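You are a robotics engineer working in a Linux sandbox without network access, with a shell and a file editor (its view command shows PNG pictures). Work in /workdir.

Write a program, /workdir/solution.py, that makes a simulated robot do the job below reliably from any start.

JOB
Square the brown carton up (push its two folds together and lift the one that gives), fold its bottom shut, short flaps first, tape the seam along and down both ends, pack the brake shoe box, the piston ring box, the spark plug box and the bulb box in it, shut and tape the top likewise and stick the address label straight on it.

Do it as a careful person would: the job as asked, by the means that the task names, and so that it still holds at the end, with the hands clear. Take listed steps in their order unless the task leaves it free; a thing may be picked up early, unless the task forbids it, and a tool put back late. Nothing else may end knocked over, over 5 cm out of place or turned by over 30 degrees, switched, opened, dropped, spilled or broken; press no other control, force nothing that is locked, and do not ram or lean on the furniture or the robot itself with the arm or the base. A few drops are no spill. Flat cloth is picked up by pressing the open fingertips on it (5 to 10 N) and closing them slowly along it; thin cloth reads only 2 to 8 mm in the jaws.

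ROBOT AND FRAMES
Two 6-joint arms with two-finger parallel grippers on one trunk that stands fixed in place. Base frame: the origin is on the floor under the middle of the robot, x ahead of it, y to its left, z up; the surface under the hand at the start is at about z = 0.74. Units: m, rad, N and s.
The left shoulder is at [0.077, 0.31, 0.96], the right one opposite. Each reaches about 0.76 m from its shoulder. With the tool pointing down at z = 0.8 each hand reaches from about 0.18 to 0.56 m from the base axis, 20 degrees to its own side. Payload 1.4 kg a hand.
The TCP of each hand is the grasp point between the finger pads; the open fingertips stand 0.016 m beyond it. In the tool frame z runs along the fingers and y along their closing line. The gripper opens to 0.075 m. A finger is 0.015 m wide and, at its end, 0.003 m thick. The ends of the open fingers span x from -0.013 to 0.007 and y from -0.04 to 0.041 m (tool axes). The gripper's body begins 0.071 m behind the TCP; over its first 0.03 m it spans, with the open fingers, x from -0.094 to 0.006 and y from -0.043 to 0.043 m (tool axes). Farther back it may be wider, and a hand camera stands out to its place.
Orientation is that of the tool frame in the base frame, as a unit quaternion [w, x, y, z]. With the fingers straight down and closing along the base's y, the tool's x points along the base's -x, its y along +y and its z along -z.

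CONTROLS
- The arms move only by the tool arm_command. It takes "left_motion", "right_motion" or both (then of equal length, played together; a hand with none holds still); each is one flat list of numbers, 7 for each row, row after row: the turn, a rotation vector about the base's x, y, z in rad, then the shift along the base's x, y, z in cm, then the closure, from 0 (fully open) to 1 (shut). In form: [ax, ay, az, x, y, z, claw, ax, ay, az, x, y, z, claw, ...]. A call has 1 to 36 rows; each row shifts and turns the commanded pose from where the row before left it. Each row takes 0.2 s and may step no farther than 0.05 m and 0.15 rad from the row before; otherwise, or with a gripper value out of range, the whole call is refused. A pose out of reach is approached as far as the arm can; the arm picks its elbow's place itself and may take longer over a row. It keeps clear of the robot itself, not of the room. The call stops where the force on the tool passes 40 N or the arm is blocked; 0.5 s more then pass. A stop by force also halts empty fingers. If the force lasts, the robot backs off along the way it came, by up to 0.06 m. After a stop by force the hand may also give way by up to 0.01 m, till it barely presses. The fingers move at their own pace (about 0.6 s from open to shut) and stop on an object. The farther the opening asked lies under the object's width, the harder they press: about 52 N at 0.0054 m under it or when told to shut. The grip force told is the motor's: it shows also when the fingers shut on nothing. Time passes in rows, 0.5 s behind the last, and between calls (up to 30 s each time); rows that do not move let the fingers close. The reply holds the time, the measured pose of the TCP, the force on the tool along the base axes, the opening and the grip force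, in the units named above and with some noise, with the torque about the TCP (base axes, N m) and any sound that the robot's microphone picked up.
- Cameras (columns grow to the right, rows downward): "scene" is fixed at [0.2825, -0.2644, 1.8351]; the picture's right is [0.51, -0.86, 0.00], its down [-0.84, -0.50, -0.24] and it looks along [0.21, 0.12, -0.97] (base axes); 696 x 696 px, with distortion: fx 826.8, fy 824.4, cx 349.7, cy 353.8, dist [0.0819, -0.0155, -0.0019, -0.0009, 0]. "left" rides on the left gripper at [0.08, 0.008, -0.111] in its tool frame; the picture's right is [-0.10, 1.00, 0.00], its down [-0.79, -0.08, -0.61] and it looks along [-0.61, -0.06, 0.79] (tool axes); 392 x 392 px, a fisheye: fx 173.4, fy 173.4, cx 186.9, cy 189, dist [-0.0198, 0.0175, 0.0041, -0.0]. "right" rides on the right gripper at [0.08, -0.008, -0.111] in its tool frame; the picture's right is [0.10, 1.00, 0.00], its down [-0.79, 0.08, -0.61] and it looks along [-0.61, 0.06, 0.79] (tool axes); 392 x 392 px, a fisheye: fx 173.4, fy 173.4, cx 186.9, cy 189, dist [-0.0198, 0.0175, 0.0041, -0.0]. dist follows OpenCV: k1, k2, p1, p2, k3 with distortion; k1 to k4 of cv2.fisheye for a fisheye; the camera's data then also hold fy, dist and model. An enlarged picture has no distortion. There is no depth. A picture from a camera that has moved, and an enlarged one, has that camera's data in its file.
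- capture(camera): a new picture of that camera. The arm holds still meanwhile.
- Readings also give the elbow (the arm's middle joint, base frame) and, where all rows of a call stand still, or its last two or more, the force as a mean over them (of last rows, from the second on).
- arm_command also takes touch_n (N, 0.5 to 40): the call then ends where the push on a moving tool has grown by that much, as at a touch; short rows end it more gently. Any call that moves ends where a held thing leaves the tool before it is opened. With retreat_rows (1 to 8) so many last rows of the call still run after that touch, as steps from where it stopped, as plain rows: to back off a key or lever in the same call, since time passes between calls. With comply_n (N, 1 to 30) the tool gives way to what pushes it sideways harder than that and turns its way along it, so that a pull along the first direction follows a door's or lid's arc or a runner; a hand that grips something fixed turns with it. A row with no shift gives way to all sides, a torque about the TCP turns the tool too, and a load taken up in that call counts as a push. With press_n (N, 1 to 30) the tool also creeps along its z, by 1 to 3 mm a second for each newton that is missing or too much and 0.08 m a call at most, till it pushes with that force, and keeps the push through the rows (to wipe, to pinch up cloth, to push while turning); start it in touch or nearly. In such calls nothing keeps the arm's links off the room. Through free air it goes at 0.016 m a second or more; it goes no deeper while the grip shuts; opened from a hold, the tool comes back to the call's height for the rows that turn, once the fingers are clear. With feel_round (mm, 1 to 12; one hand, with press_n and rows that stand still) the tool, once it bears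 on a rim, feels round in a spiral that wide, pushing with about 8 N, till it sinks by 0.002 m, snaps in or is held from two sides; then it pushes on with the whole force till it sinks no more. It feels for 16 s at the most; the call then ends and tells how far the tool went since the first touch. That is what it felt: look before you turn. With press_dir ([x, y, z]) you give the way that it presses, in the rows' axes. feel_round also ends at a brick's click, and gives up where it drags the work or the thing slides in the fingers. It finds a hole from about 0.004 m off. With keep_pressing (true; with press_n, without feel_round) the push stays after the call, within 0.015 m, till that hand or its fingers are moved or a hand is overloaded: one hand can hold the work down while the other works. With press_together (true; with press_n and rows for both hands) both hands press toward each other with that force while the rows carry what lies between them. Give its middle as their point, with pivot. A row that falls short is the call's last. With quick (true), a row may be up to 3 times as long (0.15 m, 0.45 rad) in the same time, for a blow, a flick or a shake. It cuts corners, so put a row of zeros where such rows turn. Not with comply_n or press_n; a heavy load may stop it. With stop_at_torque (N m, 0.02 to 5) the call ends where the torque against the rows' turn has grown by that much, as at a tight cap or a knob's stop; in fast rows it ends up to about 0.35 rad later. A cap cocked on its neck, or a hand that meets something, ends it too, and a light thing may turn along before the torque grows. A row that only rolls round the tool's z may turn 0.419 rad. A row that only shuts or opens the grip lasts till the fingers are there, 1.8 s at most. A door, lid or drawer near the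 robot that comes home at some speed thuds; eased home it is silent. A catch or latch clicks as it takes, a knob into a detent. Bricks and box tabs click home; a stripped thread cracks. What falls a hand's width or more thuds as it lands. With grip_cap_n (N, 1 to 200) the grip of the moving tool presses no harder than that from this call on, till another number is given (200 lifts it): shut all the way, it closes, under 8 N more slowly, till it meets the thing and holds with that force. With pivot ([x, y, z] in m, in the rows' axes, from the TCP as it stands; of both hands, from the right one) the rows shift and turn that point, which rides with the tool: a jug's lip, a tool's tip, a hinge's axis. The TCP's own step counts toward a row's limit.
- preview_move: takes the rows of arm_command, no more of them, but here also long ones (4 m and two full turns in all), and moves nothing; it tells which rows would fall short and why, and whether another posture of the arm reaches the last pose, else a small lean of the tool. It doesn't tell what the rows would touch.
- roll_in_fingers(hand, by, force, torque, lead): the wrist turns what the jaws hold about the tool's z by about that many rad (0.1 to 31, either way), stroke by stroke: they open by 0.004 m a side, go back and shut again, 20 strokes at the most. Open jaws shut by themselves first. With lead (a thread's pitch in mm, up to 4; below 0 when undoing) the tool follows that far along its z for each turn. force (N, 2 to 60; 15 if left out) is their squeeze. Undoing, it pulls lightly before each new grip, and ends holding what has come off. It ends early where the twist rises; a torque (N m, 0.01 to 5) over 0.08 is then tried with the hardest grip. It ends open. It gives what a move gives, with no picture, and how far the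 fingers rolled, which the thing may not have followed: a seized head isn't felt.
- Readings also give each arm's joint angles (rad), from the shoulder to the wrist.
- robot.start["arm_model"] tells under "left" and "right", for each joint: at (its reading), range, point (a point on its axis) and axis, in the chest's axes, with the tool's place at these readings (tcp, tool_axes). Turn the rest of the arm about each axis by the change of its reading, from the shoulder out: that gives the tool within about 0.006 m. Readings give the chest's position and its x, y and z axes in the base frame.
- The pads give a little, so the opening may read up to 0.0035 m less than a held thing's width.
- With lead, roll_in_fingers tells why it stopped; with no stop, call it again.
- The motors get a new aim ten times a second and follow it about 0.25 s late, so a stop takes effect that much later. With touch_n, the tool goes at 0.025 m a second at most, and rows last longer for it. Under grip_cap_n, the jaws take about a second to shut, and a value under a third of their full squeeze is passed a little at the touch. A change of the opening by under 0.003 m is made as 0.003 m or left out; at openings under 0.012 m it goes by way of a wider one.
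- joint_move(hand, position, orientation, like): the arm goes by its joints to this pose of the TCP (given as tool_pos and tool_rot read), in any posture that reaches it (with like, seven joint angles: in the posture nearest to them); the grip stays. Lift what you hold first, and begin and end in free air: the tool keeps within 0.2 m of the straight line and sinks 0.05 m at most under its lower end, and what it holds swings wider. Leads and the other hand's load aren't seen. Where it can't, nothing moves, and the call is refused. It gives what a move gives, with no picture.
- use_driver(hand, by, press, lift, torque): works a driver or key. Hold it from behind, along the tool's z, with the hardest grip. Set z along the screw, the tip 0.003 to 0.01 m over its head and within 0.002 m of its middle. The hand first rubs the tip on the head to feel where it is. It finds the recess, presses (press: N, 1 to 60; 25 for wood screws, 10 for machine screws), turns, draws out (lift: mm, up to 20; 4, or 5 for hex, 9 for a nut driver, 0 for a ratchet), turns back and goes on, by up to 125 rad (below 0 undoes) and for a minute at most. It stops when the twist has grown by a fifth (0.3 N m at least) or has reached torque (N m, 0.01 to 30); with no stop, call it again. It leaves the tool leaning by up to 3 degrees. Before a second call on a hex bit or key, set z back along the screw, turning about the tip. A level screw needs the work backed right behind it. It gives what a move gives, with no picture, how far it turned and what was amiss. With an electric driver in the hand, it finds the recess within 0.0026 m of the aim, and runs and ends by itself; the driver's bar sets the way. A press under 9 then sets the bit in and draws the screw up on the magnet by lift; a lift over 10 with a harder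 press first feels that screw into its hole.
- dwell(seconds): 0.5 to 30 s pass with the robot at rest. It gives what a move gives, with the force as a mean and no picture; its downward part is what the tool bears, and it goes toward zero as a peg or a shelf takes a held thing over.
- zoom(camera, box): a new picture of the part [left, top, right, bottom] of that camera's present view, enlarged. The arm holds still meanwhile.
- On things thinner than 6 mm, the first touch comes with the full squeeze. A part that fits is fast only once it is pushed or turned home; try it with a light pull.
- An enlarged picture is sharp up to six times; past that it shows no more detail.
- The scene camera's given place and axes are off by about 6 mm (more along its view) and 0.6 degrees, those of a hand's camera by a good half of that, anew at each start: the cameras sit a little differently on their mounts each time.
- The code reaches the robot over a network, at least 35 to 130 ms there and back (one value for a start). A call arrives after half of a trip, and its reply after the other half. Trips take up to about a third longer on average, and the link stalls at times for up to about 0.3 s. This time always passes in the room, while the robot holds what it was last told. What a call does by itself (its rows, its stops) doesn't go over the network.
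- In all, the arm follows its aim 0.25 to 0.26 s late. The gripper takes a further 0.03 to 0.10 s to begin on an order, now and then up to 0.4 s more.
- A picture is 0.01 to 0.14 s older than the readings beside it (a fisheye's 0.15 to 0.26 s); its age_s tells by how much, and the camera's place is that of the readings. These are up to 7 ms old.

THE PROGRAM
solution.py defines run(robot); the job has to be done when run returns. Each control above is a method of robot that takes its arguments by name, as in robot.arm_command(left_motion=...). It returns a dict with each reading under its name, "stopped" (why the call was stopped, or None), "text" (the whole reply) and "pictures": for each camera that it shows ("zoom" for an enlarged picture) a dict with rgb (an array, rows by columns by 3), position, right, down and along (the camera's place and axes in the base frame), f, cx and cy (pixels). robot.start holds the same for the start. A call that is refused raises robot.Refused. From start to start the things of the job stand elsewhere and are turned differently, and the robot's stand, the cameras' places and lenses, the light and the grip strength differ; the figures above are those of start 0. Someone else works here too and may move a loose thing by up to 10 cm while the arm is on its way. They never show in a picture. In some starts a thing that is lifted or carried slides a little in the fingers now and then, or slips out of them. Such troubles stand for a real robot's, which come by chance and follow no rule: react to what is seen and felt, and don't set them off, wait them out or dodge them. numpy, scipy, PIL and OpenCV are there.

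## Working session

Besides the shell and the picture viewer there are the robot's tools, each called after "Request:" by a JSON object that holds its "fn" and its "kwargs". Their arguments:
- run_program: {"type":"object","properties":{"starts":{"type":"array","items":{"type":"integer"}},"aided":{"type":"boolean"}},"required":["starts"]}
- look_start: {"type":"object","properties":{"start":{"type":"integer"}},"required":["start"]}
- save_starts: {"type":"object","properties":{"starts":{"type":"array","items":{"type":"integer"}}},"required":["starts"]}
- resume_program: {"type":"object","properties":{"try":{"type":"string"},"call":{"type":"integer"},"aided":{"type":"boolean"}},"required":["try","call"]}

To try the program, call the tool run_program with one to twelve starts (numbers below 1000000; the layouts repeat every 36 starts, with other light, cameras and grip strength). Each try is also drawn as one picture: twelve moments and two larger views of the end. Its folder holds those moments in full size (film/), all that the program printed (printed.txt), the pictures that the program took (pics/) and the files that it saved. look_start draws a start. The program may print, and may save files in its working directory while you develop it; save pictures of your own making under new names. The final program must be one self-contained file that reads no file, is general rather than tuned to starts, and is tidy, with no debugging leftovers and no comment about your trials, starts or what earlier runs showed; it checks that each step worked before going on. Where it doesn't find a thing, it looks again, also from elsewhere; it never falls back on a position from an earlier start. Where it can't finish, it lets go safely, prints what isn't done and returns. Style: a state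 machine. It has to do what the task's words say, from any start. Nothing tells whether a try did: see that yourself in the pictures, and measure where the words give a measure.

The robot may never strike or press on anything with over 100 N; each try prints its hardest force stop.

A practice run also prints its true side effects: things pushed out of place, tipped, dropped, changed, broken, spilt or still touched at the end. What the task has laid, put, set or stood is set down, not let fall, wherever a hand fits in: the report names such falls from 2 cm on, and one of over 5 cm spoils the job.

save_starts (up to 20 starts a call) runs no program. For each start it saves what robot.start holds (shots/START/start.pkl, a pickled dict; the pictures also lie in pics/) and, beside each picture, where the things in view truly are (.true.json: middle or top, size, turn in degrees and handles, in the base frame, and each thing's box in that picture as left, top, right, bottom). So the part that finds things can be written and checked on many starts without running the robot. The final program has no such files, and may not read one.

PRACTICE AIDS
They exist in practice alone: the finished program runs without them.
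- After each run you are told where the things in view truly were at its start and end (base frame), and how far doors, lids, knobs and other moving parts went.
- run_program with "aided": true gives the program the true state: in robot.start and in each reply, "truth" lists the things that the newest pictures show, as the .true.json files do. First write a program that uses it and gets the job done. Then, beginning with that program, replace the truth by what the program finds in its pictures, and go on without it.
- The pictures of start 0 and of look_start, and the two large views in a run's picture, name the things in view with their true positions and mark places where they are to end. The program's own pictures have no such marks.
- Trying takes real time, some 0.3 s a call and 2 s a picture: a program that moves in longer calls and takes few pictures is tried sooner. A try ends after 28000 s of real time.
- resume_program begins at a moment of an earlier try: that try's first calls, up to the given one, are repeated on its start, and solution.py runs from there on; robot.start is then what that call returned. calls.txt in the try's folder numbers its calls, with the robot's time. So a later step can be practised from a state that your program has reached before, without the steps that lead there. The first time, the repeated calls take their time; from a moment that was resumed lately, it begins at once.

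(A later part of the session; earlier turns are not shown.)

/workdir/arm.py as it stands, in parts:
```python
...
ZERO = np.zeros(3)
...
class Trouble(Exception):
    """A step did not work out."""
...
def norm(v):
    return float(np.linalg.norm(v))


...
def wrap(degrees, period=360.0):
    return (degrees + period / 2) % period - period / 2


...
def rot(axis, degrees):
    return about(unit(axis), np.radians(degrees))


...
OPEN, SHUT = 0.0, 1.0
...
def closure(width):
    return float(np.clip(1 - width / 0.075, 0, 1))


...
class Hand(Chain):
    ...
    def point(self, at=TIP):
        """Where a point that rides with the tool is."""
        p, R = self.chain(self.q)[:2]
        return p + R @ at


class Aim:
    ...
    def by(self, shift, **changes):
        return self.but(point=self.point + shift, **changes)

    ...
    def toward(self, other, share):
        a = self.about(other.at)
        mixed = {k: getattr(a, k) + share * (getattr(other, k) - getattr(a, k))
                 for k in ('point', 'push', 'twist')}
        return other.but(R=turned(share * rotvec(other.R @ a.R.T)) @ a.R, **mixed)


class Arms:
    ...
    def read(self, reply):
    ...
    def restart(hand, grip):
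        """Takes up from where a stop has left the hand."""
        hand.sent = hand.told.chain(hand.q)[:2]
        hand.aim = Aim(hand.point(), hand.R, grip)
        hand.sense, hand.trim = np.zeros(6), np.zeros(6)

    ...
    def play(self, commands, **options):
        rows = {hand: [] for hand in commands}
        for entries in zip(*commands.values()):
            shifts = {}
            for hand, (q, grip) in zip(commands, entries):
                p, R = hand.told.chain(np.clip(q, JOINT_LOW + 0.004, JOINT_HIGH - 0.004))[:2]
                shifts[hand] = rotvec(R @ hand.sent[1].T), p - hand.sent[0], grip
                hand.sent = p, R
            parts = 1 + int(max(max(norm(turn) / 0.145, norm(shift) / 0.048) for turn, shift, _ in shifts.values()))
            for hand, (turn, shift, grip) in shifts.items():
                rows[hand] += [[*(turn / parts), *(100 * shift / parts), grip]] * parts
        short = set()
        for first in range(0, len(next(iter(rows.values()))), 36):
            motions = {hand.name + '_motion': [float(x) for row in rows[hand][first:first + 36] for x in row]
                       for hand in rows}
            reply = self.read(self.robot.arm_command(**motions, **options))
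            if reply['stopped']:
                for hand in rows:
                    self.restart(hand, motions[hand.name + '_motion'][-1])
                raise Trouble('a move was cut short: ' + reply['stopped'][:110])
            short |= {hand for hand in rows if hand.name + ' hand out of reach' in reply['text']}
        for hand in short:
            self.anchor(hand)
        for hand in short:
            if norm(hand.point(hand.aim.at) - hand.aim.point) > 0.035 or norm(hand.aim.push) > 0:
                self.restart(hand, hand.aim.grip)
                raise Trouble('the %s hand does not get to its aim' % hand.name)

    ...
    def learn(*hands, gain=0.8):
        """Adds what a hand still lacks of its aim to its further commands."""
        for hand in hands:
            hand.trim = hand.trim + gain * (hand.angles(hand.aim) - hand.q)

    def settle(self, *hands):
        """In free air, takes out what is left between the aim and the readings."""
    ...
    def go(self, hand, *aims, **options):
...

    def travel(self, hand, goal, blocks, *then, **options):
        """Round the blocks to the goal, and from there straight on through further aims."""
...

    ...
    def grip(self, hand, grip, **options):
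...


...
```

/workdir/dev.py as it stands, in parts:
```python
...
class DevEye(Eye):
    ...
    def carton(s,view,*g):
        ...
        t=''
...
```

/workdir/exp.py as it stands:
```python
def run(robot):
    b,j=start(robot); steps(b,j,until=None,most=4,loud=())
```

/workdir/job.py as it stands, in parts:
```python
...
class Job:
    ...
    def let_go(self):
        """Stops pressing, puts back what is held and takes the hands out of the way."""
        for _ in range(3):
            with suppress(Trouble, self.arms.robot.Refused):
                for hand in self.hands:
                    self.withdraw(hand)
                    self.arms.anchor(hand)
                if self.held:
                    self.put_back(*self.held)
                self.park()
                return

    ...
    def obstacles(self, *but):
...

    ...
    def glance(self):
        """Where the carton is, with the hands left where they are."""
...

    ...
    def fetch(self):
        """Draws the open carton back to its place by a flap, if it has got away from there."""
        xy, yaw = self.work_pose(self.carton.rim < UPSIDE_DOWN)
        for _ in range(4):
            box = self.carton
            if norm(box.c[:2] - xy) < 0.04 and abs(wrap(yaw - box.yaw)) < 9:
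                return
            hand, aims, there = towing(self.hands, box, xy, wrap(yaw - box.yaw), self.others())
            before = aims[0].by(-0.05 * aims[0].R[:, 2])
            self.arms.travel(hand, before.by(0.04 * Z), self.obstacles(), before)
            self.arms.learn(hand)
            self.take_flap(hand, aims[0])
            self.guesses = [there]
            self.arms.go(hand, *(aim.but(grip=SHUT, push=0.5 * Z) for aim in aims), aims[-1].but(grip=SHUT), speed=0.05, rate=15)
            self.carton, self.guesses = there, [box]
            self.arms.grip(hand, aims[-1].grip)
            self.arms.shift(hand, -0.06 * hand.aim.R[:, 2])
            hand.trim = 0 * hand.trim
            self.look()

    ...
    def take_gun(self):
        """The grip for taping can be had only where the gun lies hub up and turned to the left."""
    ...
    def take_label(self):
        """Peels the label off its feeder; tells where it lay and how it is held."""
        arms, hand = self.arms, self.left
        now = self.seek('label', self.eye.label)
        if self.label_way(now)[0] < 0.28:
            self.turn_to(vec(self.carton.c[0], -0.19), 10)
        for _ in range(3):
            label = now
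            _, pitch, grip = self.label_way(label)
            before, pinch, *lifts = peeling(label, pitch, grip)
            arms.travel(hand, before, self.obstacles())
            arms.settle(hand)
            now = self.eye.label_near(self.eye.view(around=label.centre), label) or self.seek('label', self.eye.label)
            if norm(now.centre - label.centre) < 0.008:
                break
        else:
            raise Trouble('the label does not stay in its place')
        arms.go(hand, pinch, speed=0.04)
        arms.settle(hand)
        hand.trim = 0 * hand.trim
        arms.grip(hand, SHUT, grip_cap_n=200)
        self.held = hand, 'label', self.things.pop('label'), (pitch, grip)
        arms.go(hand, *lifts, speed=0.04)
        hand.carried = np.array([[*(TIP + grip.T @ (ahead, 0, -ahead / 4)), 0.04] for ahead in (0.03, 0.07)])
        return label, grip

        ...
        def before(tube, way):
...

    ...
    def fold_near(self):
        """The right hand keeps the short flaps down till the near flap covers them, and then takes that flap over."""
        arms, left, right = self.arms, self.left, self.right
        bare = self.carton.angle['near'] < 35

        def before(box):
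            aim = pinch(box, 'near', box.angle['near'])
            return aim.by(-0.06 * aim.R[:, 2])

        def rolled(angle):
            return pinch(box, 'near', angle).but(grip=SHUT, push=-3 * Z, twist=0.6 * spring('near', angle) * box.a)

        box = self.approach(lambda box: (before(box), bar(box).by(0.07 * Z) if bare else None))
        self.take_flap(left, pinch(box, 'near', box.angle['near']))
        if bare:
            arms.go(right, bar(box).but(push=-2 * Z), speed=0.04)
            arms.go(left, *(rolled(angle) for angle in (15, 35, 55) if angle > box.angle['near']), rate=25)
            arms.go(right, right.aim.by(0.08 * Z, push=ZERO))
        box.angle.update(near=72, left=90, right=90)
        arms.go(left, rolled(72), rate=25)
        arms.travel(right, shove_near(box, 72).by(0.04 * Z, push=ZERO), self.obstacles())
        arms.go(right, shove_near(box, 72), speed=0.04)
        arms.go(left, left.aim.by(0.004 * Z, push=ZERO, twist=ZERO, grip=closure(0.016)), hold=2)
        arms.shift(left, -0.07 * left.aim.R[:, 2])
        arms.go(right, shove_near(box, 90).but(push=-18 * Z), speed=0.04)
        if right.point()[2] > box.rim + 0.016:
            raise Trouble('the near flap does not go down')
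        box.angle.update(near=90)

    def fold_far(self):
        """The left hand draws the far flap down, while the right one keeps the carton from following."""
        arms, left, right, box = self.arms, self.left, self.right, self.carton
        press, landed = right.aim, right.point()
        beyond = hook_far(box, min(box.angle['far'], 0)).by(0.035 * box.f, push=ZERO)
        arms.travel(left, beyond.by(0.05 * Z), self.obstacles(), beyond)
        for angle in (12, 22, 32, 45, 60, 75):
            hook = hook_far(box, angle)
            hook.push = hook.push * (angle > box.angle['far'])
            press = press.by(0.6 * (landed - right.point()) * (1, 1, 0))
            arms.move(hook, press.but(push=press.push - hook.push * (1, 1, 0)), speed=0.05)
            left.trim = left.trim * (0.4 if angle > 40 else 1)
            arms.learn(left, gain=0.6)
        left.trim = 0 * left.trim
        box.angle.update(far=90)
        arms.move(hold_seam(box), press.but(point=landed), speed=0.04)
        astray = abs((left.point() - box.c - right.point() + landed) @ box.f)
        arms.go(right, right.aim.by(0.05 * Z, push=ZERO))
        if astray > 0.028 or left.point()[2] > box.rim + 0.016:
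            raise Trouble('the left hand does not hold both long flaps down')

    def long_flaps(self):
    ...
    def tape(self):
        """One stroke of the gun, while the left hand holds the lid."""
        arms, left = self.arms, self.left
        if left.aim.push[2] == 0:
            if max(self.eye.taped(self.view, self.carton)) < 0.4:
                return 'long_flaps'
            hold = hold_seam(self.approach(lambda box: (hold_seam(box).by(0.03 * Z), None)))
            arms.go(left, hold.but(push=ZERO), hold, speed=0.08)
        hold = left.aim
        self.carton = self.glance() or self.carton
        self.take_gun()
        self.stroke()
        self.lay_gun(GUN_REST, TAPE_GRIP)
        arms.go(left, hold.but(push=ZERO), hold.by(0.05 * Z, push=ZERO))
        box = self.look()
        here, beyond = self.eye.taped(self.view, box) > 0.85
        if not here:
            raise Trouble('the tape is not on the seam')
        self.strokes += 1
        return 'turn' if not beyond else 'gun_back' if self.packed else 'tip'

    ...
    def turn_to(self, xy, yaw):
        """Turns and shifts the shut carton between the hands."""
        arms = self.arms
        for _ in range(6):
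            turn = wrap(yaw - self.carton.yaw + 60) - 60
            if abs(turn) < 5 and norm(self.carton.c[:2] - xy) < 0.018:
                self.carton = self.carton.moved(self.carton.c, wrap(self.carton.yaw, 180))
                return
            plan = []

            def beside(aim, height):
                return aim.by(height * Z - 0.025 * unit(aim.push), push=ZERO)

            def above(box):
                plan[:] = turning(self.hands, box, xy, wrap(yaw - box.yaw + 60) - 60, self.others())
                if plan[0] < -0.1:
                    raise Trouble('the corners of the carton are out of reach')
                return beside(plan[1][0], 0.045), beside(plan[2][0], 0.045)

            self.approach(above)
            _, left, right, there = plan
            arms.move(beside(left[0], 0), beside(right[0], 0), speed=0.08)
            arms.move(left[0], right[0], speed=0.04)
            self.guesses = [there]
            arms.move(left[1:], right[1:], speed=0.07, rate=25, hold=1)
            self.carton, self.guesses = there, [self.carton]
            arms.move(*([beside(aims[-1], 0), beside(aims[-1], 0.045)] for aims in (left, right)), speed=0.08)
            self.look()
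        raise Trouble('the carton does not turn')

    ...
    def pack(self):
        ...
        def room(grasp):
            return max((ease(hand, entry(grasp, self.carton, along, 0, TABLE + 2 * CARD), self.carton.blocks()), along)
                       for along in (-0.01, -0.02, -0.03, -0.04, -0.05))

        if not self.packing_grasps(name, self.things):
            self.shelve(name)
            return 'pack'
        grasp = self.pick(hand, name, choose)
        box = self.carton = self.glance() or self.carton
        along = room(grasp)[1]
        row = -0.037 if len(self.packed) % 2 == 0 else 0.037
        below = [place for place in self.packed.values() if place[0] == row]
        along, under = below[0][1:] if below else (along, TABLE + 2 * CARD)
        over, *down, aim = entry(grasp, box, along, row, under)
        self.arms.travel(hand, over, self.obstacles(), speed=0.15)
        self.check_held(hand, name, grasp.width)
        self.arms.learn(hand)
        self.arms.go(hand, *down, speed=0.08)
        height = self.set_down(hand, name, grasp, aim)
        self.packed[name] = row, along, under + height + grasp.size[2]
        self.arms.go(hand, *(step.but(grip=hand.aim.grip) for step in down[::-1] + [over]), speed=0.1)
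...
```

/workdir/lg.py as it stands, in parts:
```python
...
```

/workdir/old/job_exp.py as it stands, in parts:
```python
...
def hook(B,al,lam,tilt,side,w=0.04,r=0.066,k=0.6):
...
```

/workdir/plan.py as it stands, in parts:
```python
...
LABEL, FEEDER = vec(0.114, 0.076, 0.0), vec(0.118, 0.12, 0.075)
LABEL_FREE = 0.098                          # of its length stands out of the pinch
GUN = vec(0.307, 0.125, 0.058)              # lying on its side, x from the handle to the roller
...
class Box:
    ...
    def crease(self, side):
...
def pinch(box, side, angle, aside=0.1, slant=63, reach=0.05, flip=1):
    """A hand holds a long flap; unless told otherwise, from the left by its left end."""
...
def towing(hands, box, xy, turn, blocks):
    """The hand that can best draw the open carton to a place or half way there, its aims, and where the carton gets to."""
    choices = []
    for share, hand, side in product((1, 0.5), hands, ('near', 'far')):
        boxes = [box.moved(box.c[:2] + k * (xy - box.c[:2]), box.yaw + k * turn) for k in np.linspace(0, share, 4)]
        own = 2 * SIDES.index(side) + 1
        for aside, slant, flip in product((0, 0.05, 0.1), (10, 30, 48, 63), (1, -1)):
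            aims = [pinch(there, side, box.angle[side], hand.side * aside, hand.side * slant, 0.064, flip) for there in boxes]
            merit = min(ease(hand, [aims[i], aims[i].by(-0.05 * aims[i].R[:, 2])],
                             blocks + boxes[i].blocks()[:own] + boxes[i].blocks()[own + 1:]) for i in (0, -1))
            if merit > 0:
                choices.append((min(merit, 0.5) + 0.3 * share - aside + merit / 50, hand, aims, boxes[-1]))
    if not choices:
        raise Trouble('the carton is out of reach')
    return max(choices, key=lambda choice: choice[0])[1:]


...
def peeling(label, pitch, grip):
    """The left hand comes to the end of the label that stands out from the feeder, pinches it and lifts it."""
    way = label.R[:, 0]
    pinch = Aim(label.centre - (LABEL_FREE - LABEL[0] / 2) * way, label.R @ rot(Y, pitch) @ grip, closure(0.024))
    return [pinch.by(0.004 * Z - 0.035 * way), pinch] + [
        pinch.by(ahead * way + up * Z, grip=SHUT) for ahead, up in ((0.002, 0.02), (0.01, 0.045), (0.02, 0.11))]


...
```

```bash
cd /workdir && python3 lg.py 116 39 283 286 l | cut -c1-110; python3 lg.py 116 56 390 393 l | cut -c1-110; python3 - <<'E'
s=open('arm.py').read()
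s=s.replace("""                for hand in rows:
                    self.restart(hand, motions[hand.name + '_motion'][-1])
""","""                for hand in self.hands:
                    self.restart(hand, motions[hand.name + '_motion'][-1] if hand in rows else hand.aim.grip)
""")
open('arm.py','w').write(s)

s=open('job.py').read()
s=s.replace("""            if norm(box.c[:2] - xy) < 0.04 and abs(wrap(yaw - box.yaw)) < 9:
""","""            if max(norm(box.c[:2] - xy) / 0.04, abs(wrap(yaw - box.yaw)) / 9) < 1 + self.setbacks / 6:
""")
s=s.replace("""            self.arms.travel(hand, before.by(0.04 * Z), self.obstacles(), before)
            self.arms.learn(hand)
""","""            self.arms.travel(hand, before.by(0.04 * Z), self.obstacles(), before)
""")
s=s.replace("""        arms, left, right, box = self.arms, self.left, self.right, self.carton
        press, landed = right.aim, right.point()
""","""        arms, left, right = self.arms, self.left, self.right
        box = self.carton = self.glance() or self.carton
        press, landed = right.aim, right.point()
""")
s=s.replace("""            hook.push = hook.push * (angle > box.angle['far'])
""","""            ahead = np.clip(((box.crease('far') - left.point(hook.at)) @ box.f - 0.032) / 0.03, 0, 1)
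            unbent = np.clip((angle - box.angle['far']) / min(angle, 30), 0, 1)
            hook.push = unbent * (hook.push - ahead * (hook.push @ box.f) * box.f)
""")
s=s.replace("""        astray = abs((left.point() - box.c - right.point() + landed) @ box.f)
        arms.go(right, right.aim.by(0.05 * Z, push=ZERO))
        if astray > 0.028 or left.point()[2] > box.rim + 0.016:
            raise Trouble('the left hand does not hold both long flaps down')
""","""        arms.go(right, right.aim.by(0.05 * Z, push=ZERO))
        if left.point()[2] > box.rim + 0.016:
            raise Trouble('the far flap does not go down')
""")
s=s.replace("""        self.carton = self.glance() or self.carton
        self.take_gun()
""","""        box = self.carton = self.glance() or self.carton
        if abs((left.point() - box.c) @ box.f) > 0.028:
            raise Trouble('the left hand does not hold both long flaps down')
        self.take_gun()
""")
s=s.replace('''"""The left hand draws the far flap down, while the right one keeps the carton from following."""''',
'''"""The left hand draws the far flap down, while the right one keeps the carton from following.

        The farther the flap has come, the less it is pulled, so that the fingertip does not slide off it."""''')
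s=s.replace("""        for _ in range(6):
            turn = wrap(yaw - self.carton.yaw + 60) - 60
            if abs(turn) < 5 and norm(self.carton.c[:2] - xy) < 0.018:
""","""        for attempt in range(7):
            turn = wrap(yaw - self.carton.yaw + 60) - 60
            if max(abs(turn) / 5, norm(self.carton.c[:2] - xy) / 0.018) < 1 + (attempt + self.setbacks) / 10:
""")
s=s.replace("""        arms.go(hand, pinch, speed=0.04)
        arms.settle(hand)
        hand.trim = 0 * hand.trim
        arms.grip(hand, SHUT, grip_cap_n=200)
""","""        arms.go(hand, before.toward(pinch, 0.5), speed=0.04)
        arms.learn(hand)
        arms.go(hand, pinch, speed=0.04)
        arms.settle(hand)
        arms.grip(hand, SHUT, grip_cap_n=200)
        hand.trim = 0 * hand.trim
""")
open('job.py','w').write(s)

s=open('plan.py').read()
s=s.replace("LABEL_FREE = 0.098                          #","LABEL_FREE = 0.101                          #")
s=s.replace("label.R @ rot(Y, pitch) @ grip, closure(0.024))","label.R @ rot(Y, pitch) @ grip, closure(0.034))")
s=s.replace("return [pinch.by(0.004 * Z - 0.035 * way), pinch] + [","return [pinch.by(-0.038 * way), pinch] + [")
s=s.replace("choices.append((min(merit, 0.5) + 0.3 * share","choices.append((min(merit, 0.8) + 0.3 * share")
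open('plan.py','w').write(s)
E
git diff --no-index --stat bak/job.py job.py | tail -1; cat vis.py
```

```text
#283 l[352 -49 926] e[-9 4 -7] p[0 0 -16] F[-1 1 19] w52 C [390 -126 876] y19 p0 bb=90 fb=90 lb=90 rb=90
#284 l[355 -50 931] e[-6 3 -2] p[0 0 -16] F[0 2 4] w52 C [390 -126 876] y19 p0 bb=90 fb=90 lb=90 rb=90
#285 l[385 -93 980] e[30 -43 49] p F[0 0 -3] w64 C [391 -126 876] y19 p0 bb=90 fb=90 lb=90 rb=90
#286 l[388 -84 1058] e[41 -57 72] p F[-1 -1 -3] w64 C [391 -126 876] y19 p0 bb=90 fb=90 lb=90 rb=90
#390 l[395 -38 928] e[-8 4 -5] p[0 0 -16] F[-2 2 19] w52 C [410 -112 876] y189 p0 lt=3?
#391 l[394 -40 931] e[-8 1 -2] p[0 0 -16] F[-2 0 4] w52 C [410 -113 876] y189 p0 lt=3
#392 l[418 -72 986] e[24 -32 55] p F[-1 0 -2] w64 C [414 -112 876] y188 p0 lt=3
#393 l[429 -62 1061] e[40 -45 75] p F[0 -1 -2] w64 C [414 -112 876] y188 p0 lt=3
from plan import *
from copy import copy

import cv2
from scipy.ndimage import map_coordinates
from scipy.optimize import least_squares

# --------------------------------------------------------------------------
# Pictures
# --------------------------------------------------------------------------
HUES = {    # direction and half width in degrees, least and most strength, in logs of red and blue over green
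    'table': (-170, 40, 0.1, 0.42), 'card': (-60, 18, 0.19, 9), 'red': (-14, 13, 0.35, 9),
    'yellow': (-88, 9, 0.5, 9), 'green': (-143, 17, 0.42, 9), 'blue': (138, 24, 0.3, 9), 'white': (0, 180, 0, 0.14),
    'tape': (-65, 23, 0.55, 9)}
TABLE_TINT = vec(-0.22, 0, -0.05)
CELL = 0.002                  # of maps of the table
CORNERS = np.array(list(product((-0.5, 0.5), repeat=3)))
RIDGES = np.array([(i, j) for i in range(8) for j in range(i) if i ^ j in (1, 2, 4)])


def corners(block):
    return block.centre + (CORNERS * block.size) @ block.R.T


def hides(block, eye, points):
    """Whether the block lies between the eye and each point."""
    start, ways = (eye - block.centre) @ block.R, (points - eye) @ block.R + 1e-12
    bounds = np.array([(side * block.size - start) / ways for side in (-0.5, 0.5)])
    return bounds.min(0).max(-1) < np.minimum(bounds.max(0).min(-1), 1)


def sample(image, pixels, order=1, outside=0):
    return map_coordinates(image, (pixels[..., 1], pixels[..., 0]), order=order, cval=outside)


def climb(worth, start, steps, rounds):
    """Goes uphill in steps that are halved each round; tells where it got to and the worth there."""
    x, best = np.array(start, float), worth(start)
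    for scale in 0.5 ** np.arange(rounds):
        before = -np.inf
        while best > before:
            before = best
            for step in scale * np.vstack([np.diag(steps), -np.diag(steps)]):
                value = worth(x + step)
                if value > best + 1:
                    x, best = x + step, value
    return x, best


class Lens:
    """Where a camera stands and how it maps the room to pixels."""

    def __init__(self, picture):
        self.position = np.array(picture['position'], float)
        self.R = frame(picture['along'], np.array(picture['right']))
        self.focal, self.centre = vec(picture['f'], picture.get('fy', picture['f'])), vec(picture['cx'], picture['cy'])
        self.fisheye = picture.get('model') == 'fisheye'
        self.dist = vec(*picture.get('dist', ()), 0, 0, 0, 0, 0)[:5]

    def moved(self, turn, pivot, shift):
        lens = copy(self)
        lens.position, lens.R = pivot + shift + turn @ (self.position - pivot), turn @ self.R
        return lens

    def project(self, points):
        d = (points - self.position) @ self.R
        if self.fisheye:
            aside = np.linalg.norm(d[..., :2], axis=-1, keepdims=True) + 1e-12
            angle = np.minimum(np.arctan2(aside, d[..., 2:]), 1.7)
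            flat = d[..., :2] / aside * angle * np.polyval([*self.dist[3::-1], 1], angle ** 2)
        else:
            k1, k2, p1, p2, k3 = self.dist
            flat = d[..., :2] / np.maximum(d[..., 2:], 0.02)
            r2 = np.minimum((flat ** 2).sum(-1, keepdims=True), 1)
            flat = flat * (np.polyval([k3, k2, k1, 1], r2) + 2 * flat @ [[p2], [p1]]) + r2 * (p2, p1)
        return self.centre + self.focal * flat

    def scale(self, points):
        """Pixels to a metre at these points."""
        return self.focal[0] / np.linalg.norm(points - self.position, axis=-1)


class View:
    """A picture with its lens, its colours told apart, and the parts in which the robot hides the room."""

    def __init__(self, rgb, lens):
        self.lens = lens
        rgb = cv2.GaussianBlur(rgb.astype(np.float32), (0, 0), 0.7) + 3
        self.rgb = rgb * np.exp(-self.table_tint(rgb)).astype(np.float32)
        red, green, blue = np.log(self.rgb).transpose(2, 0, 1)
        self.hue = np.degrees(np.arctan2(blue - green, red - green))
        self.strength = np.hypot(red - green, blue - green)
        self.shape, self.masks = green.shape, {}
        self.hidden = (self.rgb.max(2) < 12).astype(np.uint8)

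    def table_tint(self, rgb):
        """The camera's colour cast, told from the table."""
        pixels = self.lens.project(np.array(list(product(np.arange(0.3, 0.66, 0.01), np.arange(-0.6, 0.3, 0.01), [TABLE]))))
        logs = np.log(np.column_stack([sample(plane, pixels, 0, 1) for plane in rgb.transpose(2, 0, 1)]))
        tints = (logs - logs[:, 1:2] - TABLE_TINT)[logs[:, 1] > 3.5]
        tint = ZERO
        for reach in (0.15, 0.1, 0.07, 0.05):
            near = np.linalg.norm(tints - tint, axis=1) < reach
            tint = np.median(tints[near], axis=0) if near.sum() > 30 else tint
        return tint

    def mask(self, colour):
        if colour not in self.masks:
            hue, spread, least, most = HUES[colour]
            mask = (abs(wrap(self.hue - hue)) <= spread) & (self.strength >= least) & (self.strength < most)
            bright = 1.5 * np.median(self.rgb[..., 1][self.mask('table') > 0]) if colour == 'white' else 22
            self.masks[colour] = (mask & (self.rgb.max(2) > bright)).astype(np.float32)
        return self.masks[colour]

    def shade(self, colour):
        """How much of a colour each pixel holds; unlike the mask it mixes evenly across an edge."""
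        if colour == 'white':
            return self.rgb.min(2)
        hue = HUES[colour][0]
        return self.rgb @ np.float32((cos(hue), -cos(hue) - sin(hue), sin(hue)))

    def paint(self, image, points, value=1, lens=None):
        """Fills the convex hull of some points of the room."""
        pixels = np.clip((lens or self.lens).project(points), -2000, 2000)
        cv2.fillConvexPoly(image, cv2.convexHull(np.int32(16 * pixels)), value, shift=4)

    def cover(self, blocks, lens=None):
        image = np.zeros(self.shape, np.uint8)
        for block in blocks:
            ends = corners(block)[RIDGES]
            self.paint(image, np.linspace(ends[:, 0], ends[:, 1], 5 if self.lens.fisheye else 2).reshape(-1, 3), 1, lens)
        return image

    def evidence(self, colour):
        """For each pixel, how much it speaks for a thing of this colour being there."""
        return (1.3 * self.mask(colour) - 0.3 - 0.7 * self.mask('table')) * (1 - self.hidden)

    def map(self, image, height, low, high):
        """An image as it would lie at a height, between two corners of the table."""
        grid = np.meshgrid(*(np.arange(a, b, CELL) for a, b in zip(low, high)), [height], indexing='ij')
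        return sample(image, self.lens.project(np.stack(grid, -1)[:, :, 0]))

    def rims(self, colour, height, low, high):
        """The outlines of the patches of a colour as they would lie at a height, the largest first."""
        cells = np.uint8(self.map(self.mask(colour) * (1 - self.hidden), height, low, high) > 0.5)
        cells = cv2.morphologyEx(cells, cv2.MORPH_CLOSE, np.ones((3, 3), np.uint8))
        cells = cv2.morphologyEx(cells, cv2.MORPH_OPEN, np.ones((3, 3), np.uint8))
        rims = cv2.findContours(cells, cv2.RETR_EXTERNAL, cv2.CHAIN_APPROX_NONE)[0]
        return [np.float32(low + CELL * rim[:, 0, ::-1]) for rim in sorted(rims, key=cv2.contourArea, reverse=True)]

    def patches(self, colour, height, low, high):
        """The patches of a colour as flat blocks with x the long way."""
        rectangles = map(cv2.minAreaRect, self.rims(colour, height, low, high))
        return [Block(vec(*centre, height), vec(max(size) + CELL, min(size) + CELL, 0),
                      rot(Z, wrap(yaw + 90 * (size[1] > size[0]), 180))) for centre, size, yaw in rectangles]

    def match(self, model, colour, start, steps, rounds=4):
        """Climbs to the numbers for which the model's blocks cover the most of a colour and the least of others."""
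        evidence = self.evidence(colour)

        def worth(x):
            cover = self.cover(model(x))
            return cv2.mean(evidence, cover)[0] * cv2.countNonZero(cover)

        return climb(worth, start, steps, rounds)

    def share(self, blocks, colour):
        """How much of what can be seen of the blocks has a colour."""
        seen = self.cover(blocks) & ~self.hidden
        return cv2.mean(self.mask(colour), seen)[0] if cv2.countNonZero(seen) > 20 else 0.0


class Outline:
    """Points on the outline of a thing in a view, and where the picture shows that outline to be."""

    def __init__(self, view, lens, blocks, colour, before, reach):
        owners, places, ways = [], [], []
        for index, block in enumerate(blocks):
            facing = (lens.position - block.centre) @ block.R
            for i, j in RIDGES:
                middle, way = (CORNERS[i] + CORNERS[j]) / 2 * block.size, (CORNERS[i] - CORNERS[j]) * block.size
                seen = ((facing - middle) * np.sign(middle + 1e-9 * (CORNERS[i] + CORNERS[j])) > 0).sum()
                count = int(min(norm(way) * lens.scale(block.centre) / 4, 6 + norm(way) / 0.012))
                if count and seen == 1:
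                    places += list(middle + np.linspace(-0.5, 0.5, 2 * count + 1)[1::2, None] * way)
                    owners, ways = owners + [index] * count, ways + [unit(block.R @ way)] * count
        self.owners, self.places = np.array(owners, int), np.reshape(places, (-1, 3))
        points = self.points(blocks)
        pixels = lens.project(points)
        along = lens.project(points + 0.001 * np.reshape(ways, (-1, 3))) - pixels
        normals = along[:, ::-1] * (1, -1) / (np.linalg.norm(along, axis=1, keepdims=True) + 1e-9)
        cover = view.cover(blocks, lens)
        ahead, behind = (sample(cover, pixels + side * 2 * normals, 0) for side in (1, -1))
        normals[ahead > 0] *= -1
        steps = np.arange(-reach - 2.5, reach + 3, 0.5)
        lines = pixels[:, None] + steps[:, None] * normals[:, None]
        blind = sample(view.hidden | view.cover(before, lens), lines, 0, 1)
        shade, mask = sample(view.shade(colour), lines), sample(view.mask(colour), lines)
        falls = np.maximum(shade[:, 3:-5] - shade[:, 5:-3], 0)
        likely = mask[:, :-8] * (1 - 0.9 * mask[:, 8:]) * (1 - (blind[:, :-8] | blind[:, 8:]))
        low, peak, high = falls[:, :-2], falls[:, 1:-1], falls[:, 2:]
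        worth = peak * likely[:, 1:-1] * (peak >= np.maximum(low, high))
        best = np.arange(len(worth)), np.argmax(worth * np.exp(-(steps[5:-5] / reach) ** 2 / 2), axis=1)
        offsets = steps[5:-5][best[1]] + (0.25 * (high - low) / (2 * peak - low - high + 1e-6))[best]
        wanted = (ahead != behind) & (blind[:, len(steps) // 2] == 0)
        found = wanted & (worth[best] > 0.3 * peak[best]) & (peak[best] > 3)
        self.offsets = offsets[found]
        self.met = (abs(self.offsets) < 2).sum() / (wanted.sum() + 3)     # the share of it that is where it should be
        self.owners, self.places, self.normals = self.owners[found], self.places[found], normals[found]
        self.pixels = pixels[found] + self.offsets[:, None] * self.normals

    def points(self, blocks):
        centres, axes = np.array([block.centre for block in blocks]), np.array([block.R for block in blocks])
        return centres[self.owners] + np.einsum('nij,nj->ni', axes[self.owners], self.places)

    def errors(self, lens, blocks):
        return ((lens.project(self.points(blocks)) - self.pixels) * self.normals).sum(1)


def adjust(scene, start, spread, reaches, outlines=None):
    """Finds the numbers for which the outlines fit. For any numbers, scene gives a list of sightings:
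    the view, its lens, a thing's blocks, its colour, and the blocks that hide it."""
    x, given = np.array(start, float), outlines
    for reach in reaches:
        outlines = given or [Outline(*sighting, reach) for sighting in scene(x)]

        def errors(trial):
            pixels = np.concatenate([outline.errors(*sighting[1:3]) for outline, sighting in zip(outlines, scene(trial))])
            soft = 0.25 * reach + 0.3
            return np.r_[soft * np.sign(pixels) * np.sqrt(np.log1p((pixels / soft) ** 2)), 2 * (trial - start) / spread]

        x = least_squares(errors, x, x_scale=spread, max_nfev=8, xtol=1e-3, ftol=1e-3).x
    return x, outlinesbash: git: command not found
```

```bash
cd /workdir && cat b.sh mk.sh && ./b.sh; python3 und.py; wc -l arm.py plan.py vis.py eye.py job.py dev.py exp.py; grep -n "^import\|^from" arm.py plan.py vis.py eye.py job.py; grep -n "self.report\|self.quality\|rips\|hanging\|self.strokes" arm.py plan.py vis.py eye.py job.py
```

```text
#!/bin/bash
cd /workdir; ./mk.sh arm.py plan.py vis.py eye.py job.py dev.py exp.py && python3 -m pyflakes solution.py 2>/dev/null | grep -v "imported but\|redefinition" ; true
#!/bin/bash
# concatenates the given modules into solution.py
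python3 - "$@" <<'P'
import sys,re
out=[]
for f in sys.argv[1:]:
    s=open(f).read()
    s=s.split("if __name__=='__main__':")[0]
    s=re.sub(r'^from (kin|lib|dev|vis|arm|job|eye|plan) import \*\n','',s,flags=re.M)
    out.append(s)
src='import json,time\n'+'\n'.join(out)
compile(src,'solution.py','exec')
open('solution.py','w').write(src)
P
undefined set()
   462 arm.py
   468 plan.py
   233 vis.py
   360 eye.py
   964 job.py
   168 dev.py
     2 exp.py
  2657 total
arm.py:1:from contextlib import suppress
arm.py:3:import numpy as np
arm.py:4:from scipy.spatial.transform import Rotation
plan.py:1:from arm import *
plan.py:2:from itertools import islice, product
vis.py:1:from plan import *
vis.py:2:from copy import copy
vis.py:4:import cv2
vis.py:5:from scipy.ndimage import map_coordinates
vis.py:6:from scipy.optimize import least_squares
eye.py:1:from vis import *
job.py:1:from eye import *
arm.py:310:        self.rips = 0                 # how often tape has been heard coming off the roll
arm.py:318:        self.rips += sum(line.count('rip') for line in reply.get('text', '').splitlines() if line.startswith('heard'))
eye.py:180:        self.report = x, [np.concatenate([o.errors(*s[1:3]) for o, s in zip(outlines, scene(x)) if s[0] is view]) for view, _ in used]
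eye.py:327:        self.quality = outline.met, view.share(carton.blocks(), 'card')
job.py:37:        self.strokes = 0              # of tape, two to a seam
job.py:716:        before = arms.rips
job.py:721:            if arms.rips == before and norm(aim.point - first.point) > 0.06:
job.py:724:        print('  rips',arms.rips-before,'early %.3f'%early,gs(arms) if 'red tape gun' in arms.T else '')
job.py:726:        return arms.rips - before, early
job.py:734:            rips, early = self.roll_along(beside(aside), push)
job.py:735:            if rips:
job.py:741:            if rips < enough:
job.py:742:                rips, early = self.roll_along(beside(nudged), push)
job.py:743:                self.aside = nudged if rips >= enough else aside
job.py:778:        self.strokes += 1
job.py:919:        hanging = Block(left.point() + (LABEL_FREE - LABEL[0] / 2) * way[:, 0], LABEL, way)
job.py:920:        seen = self.eye.label_near(self.view, hanging)
job.py:921:        print('  hanging',seen and mm(seen.centre-hanging.centre),seen and '%.0f'%(place_of(seen)[2]-place_of(hanging)[2]))
job.py:925:        place, seen = label_place(self.carton), seen or hanging
job.py:926:        back = rot(Z, place_of(hanging)[2] - place_of(seen)[2])
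job.py:927:        aims = [aim.but(point=place.centre + back @ (aim.point - place.centre + hanging.centre - seen.centre), R=back @ aim.R)
```

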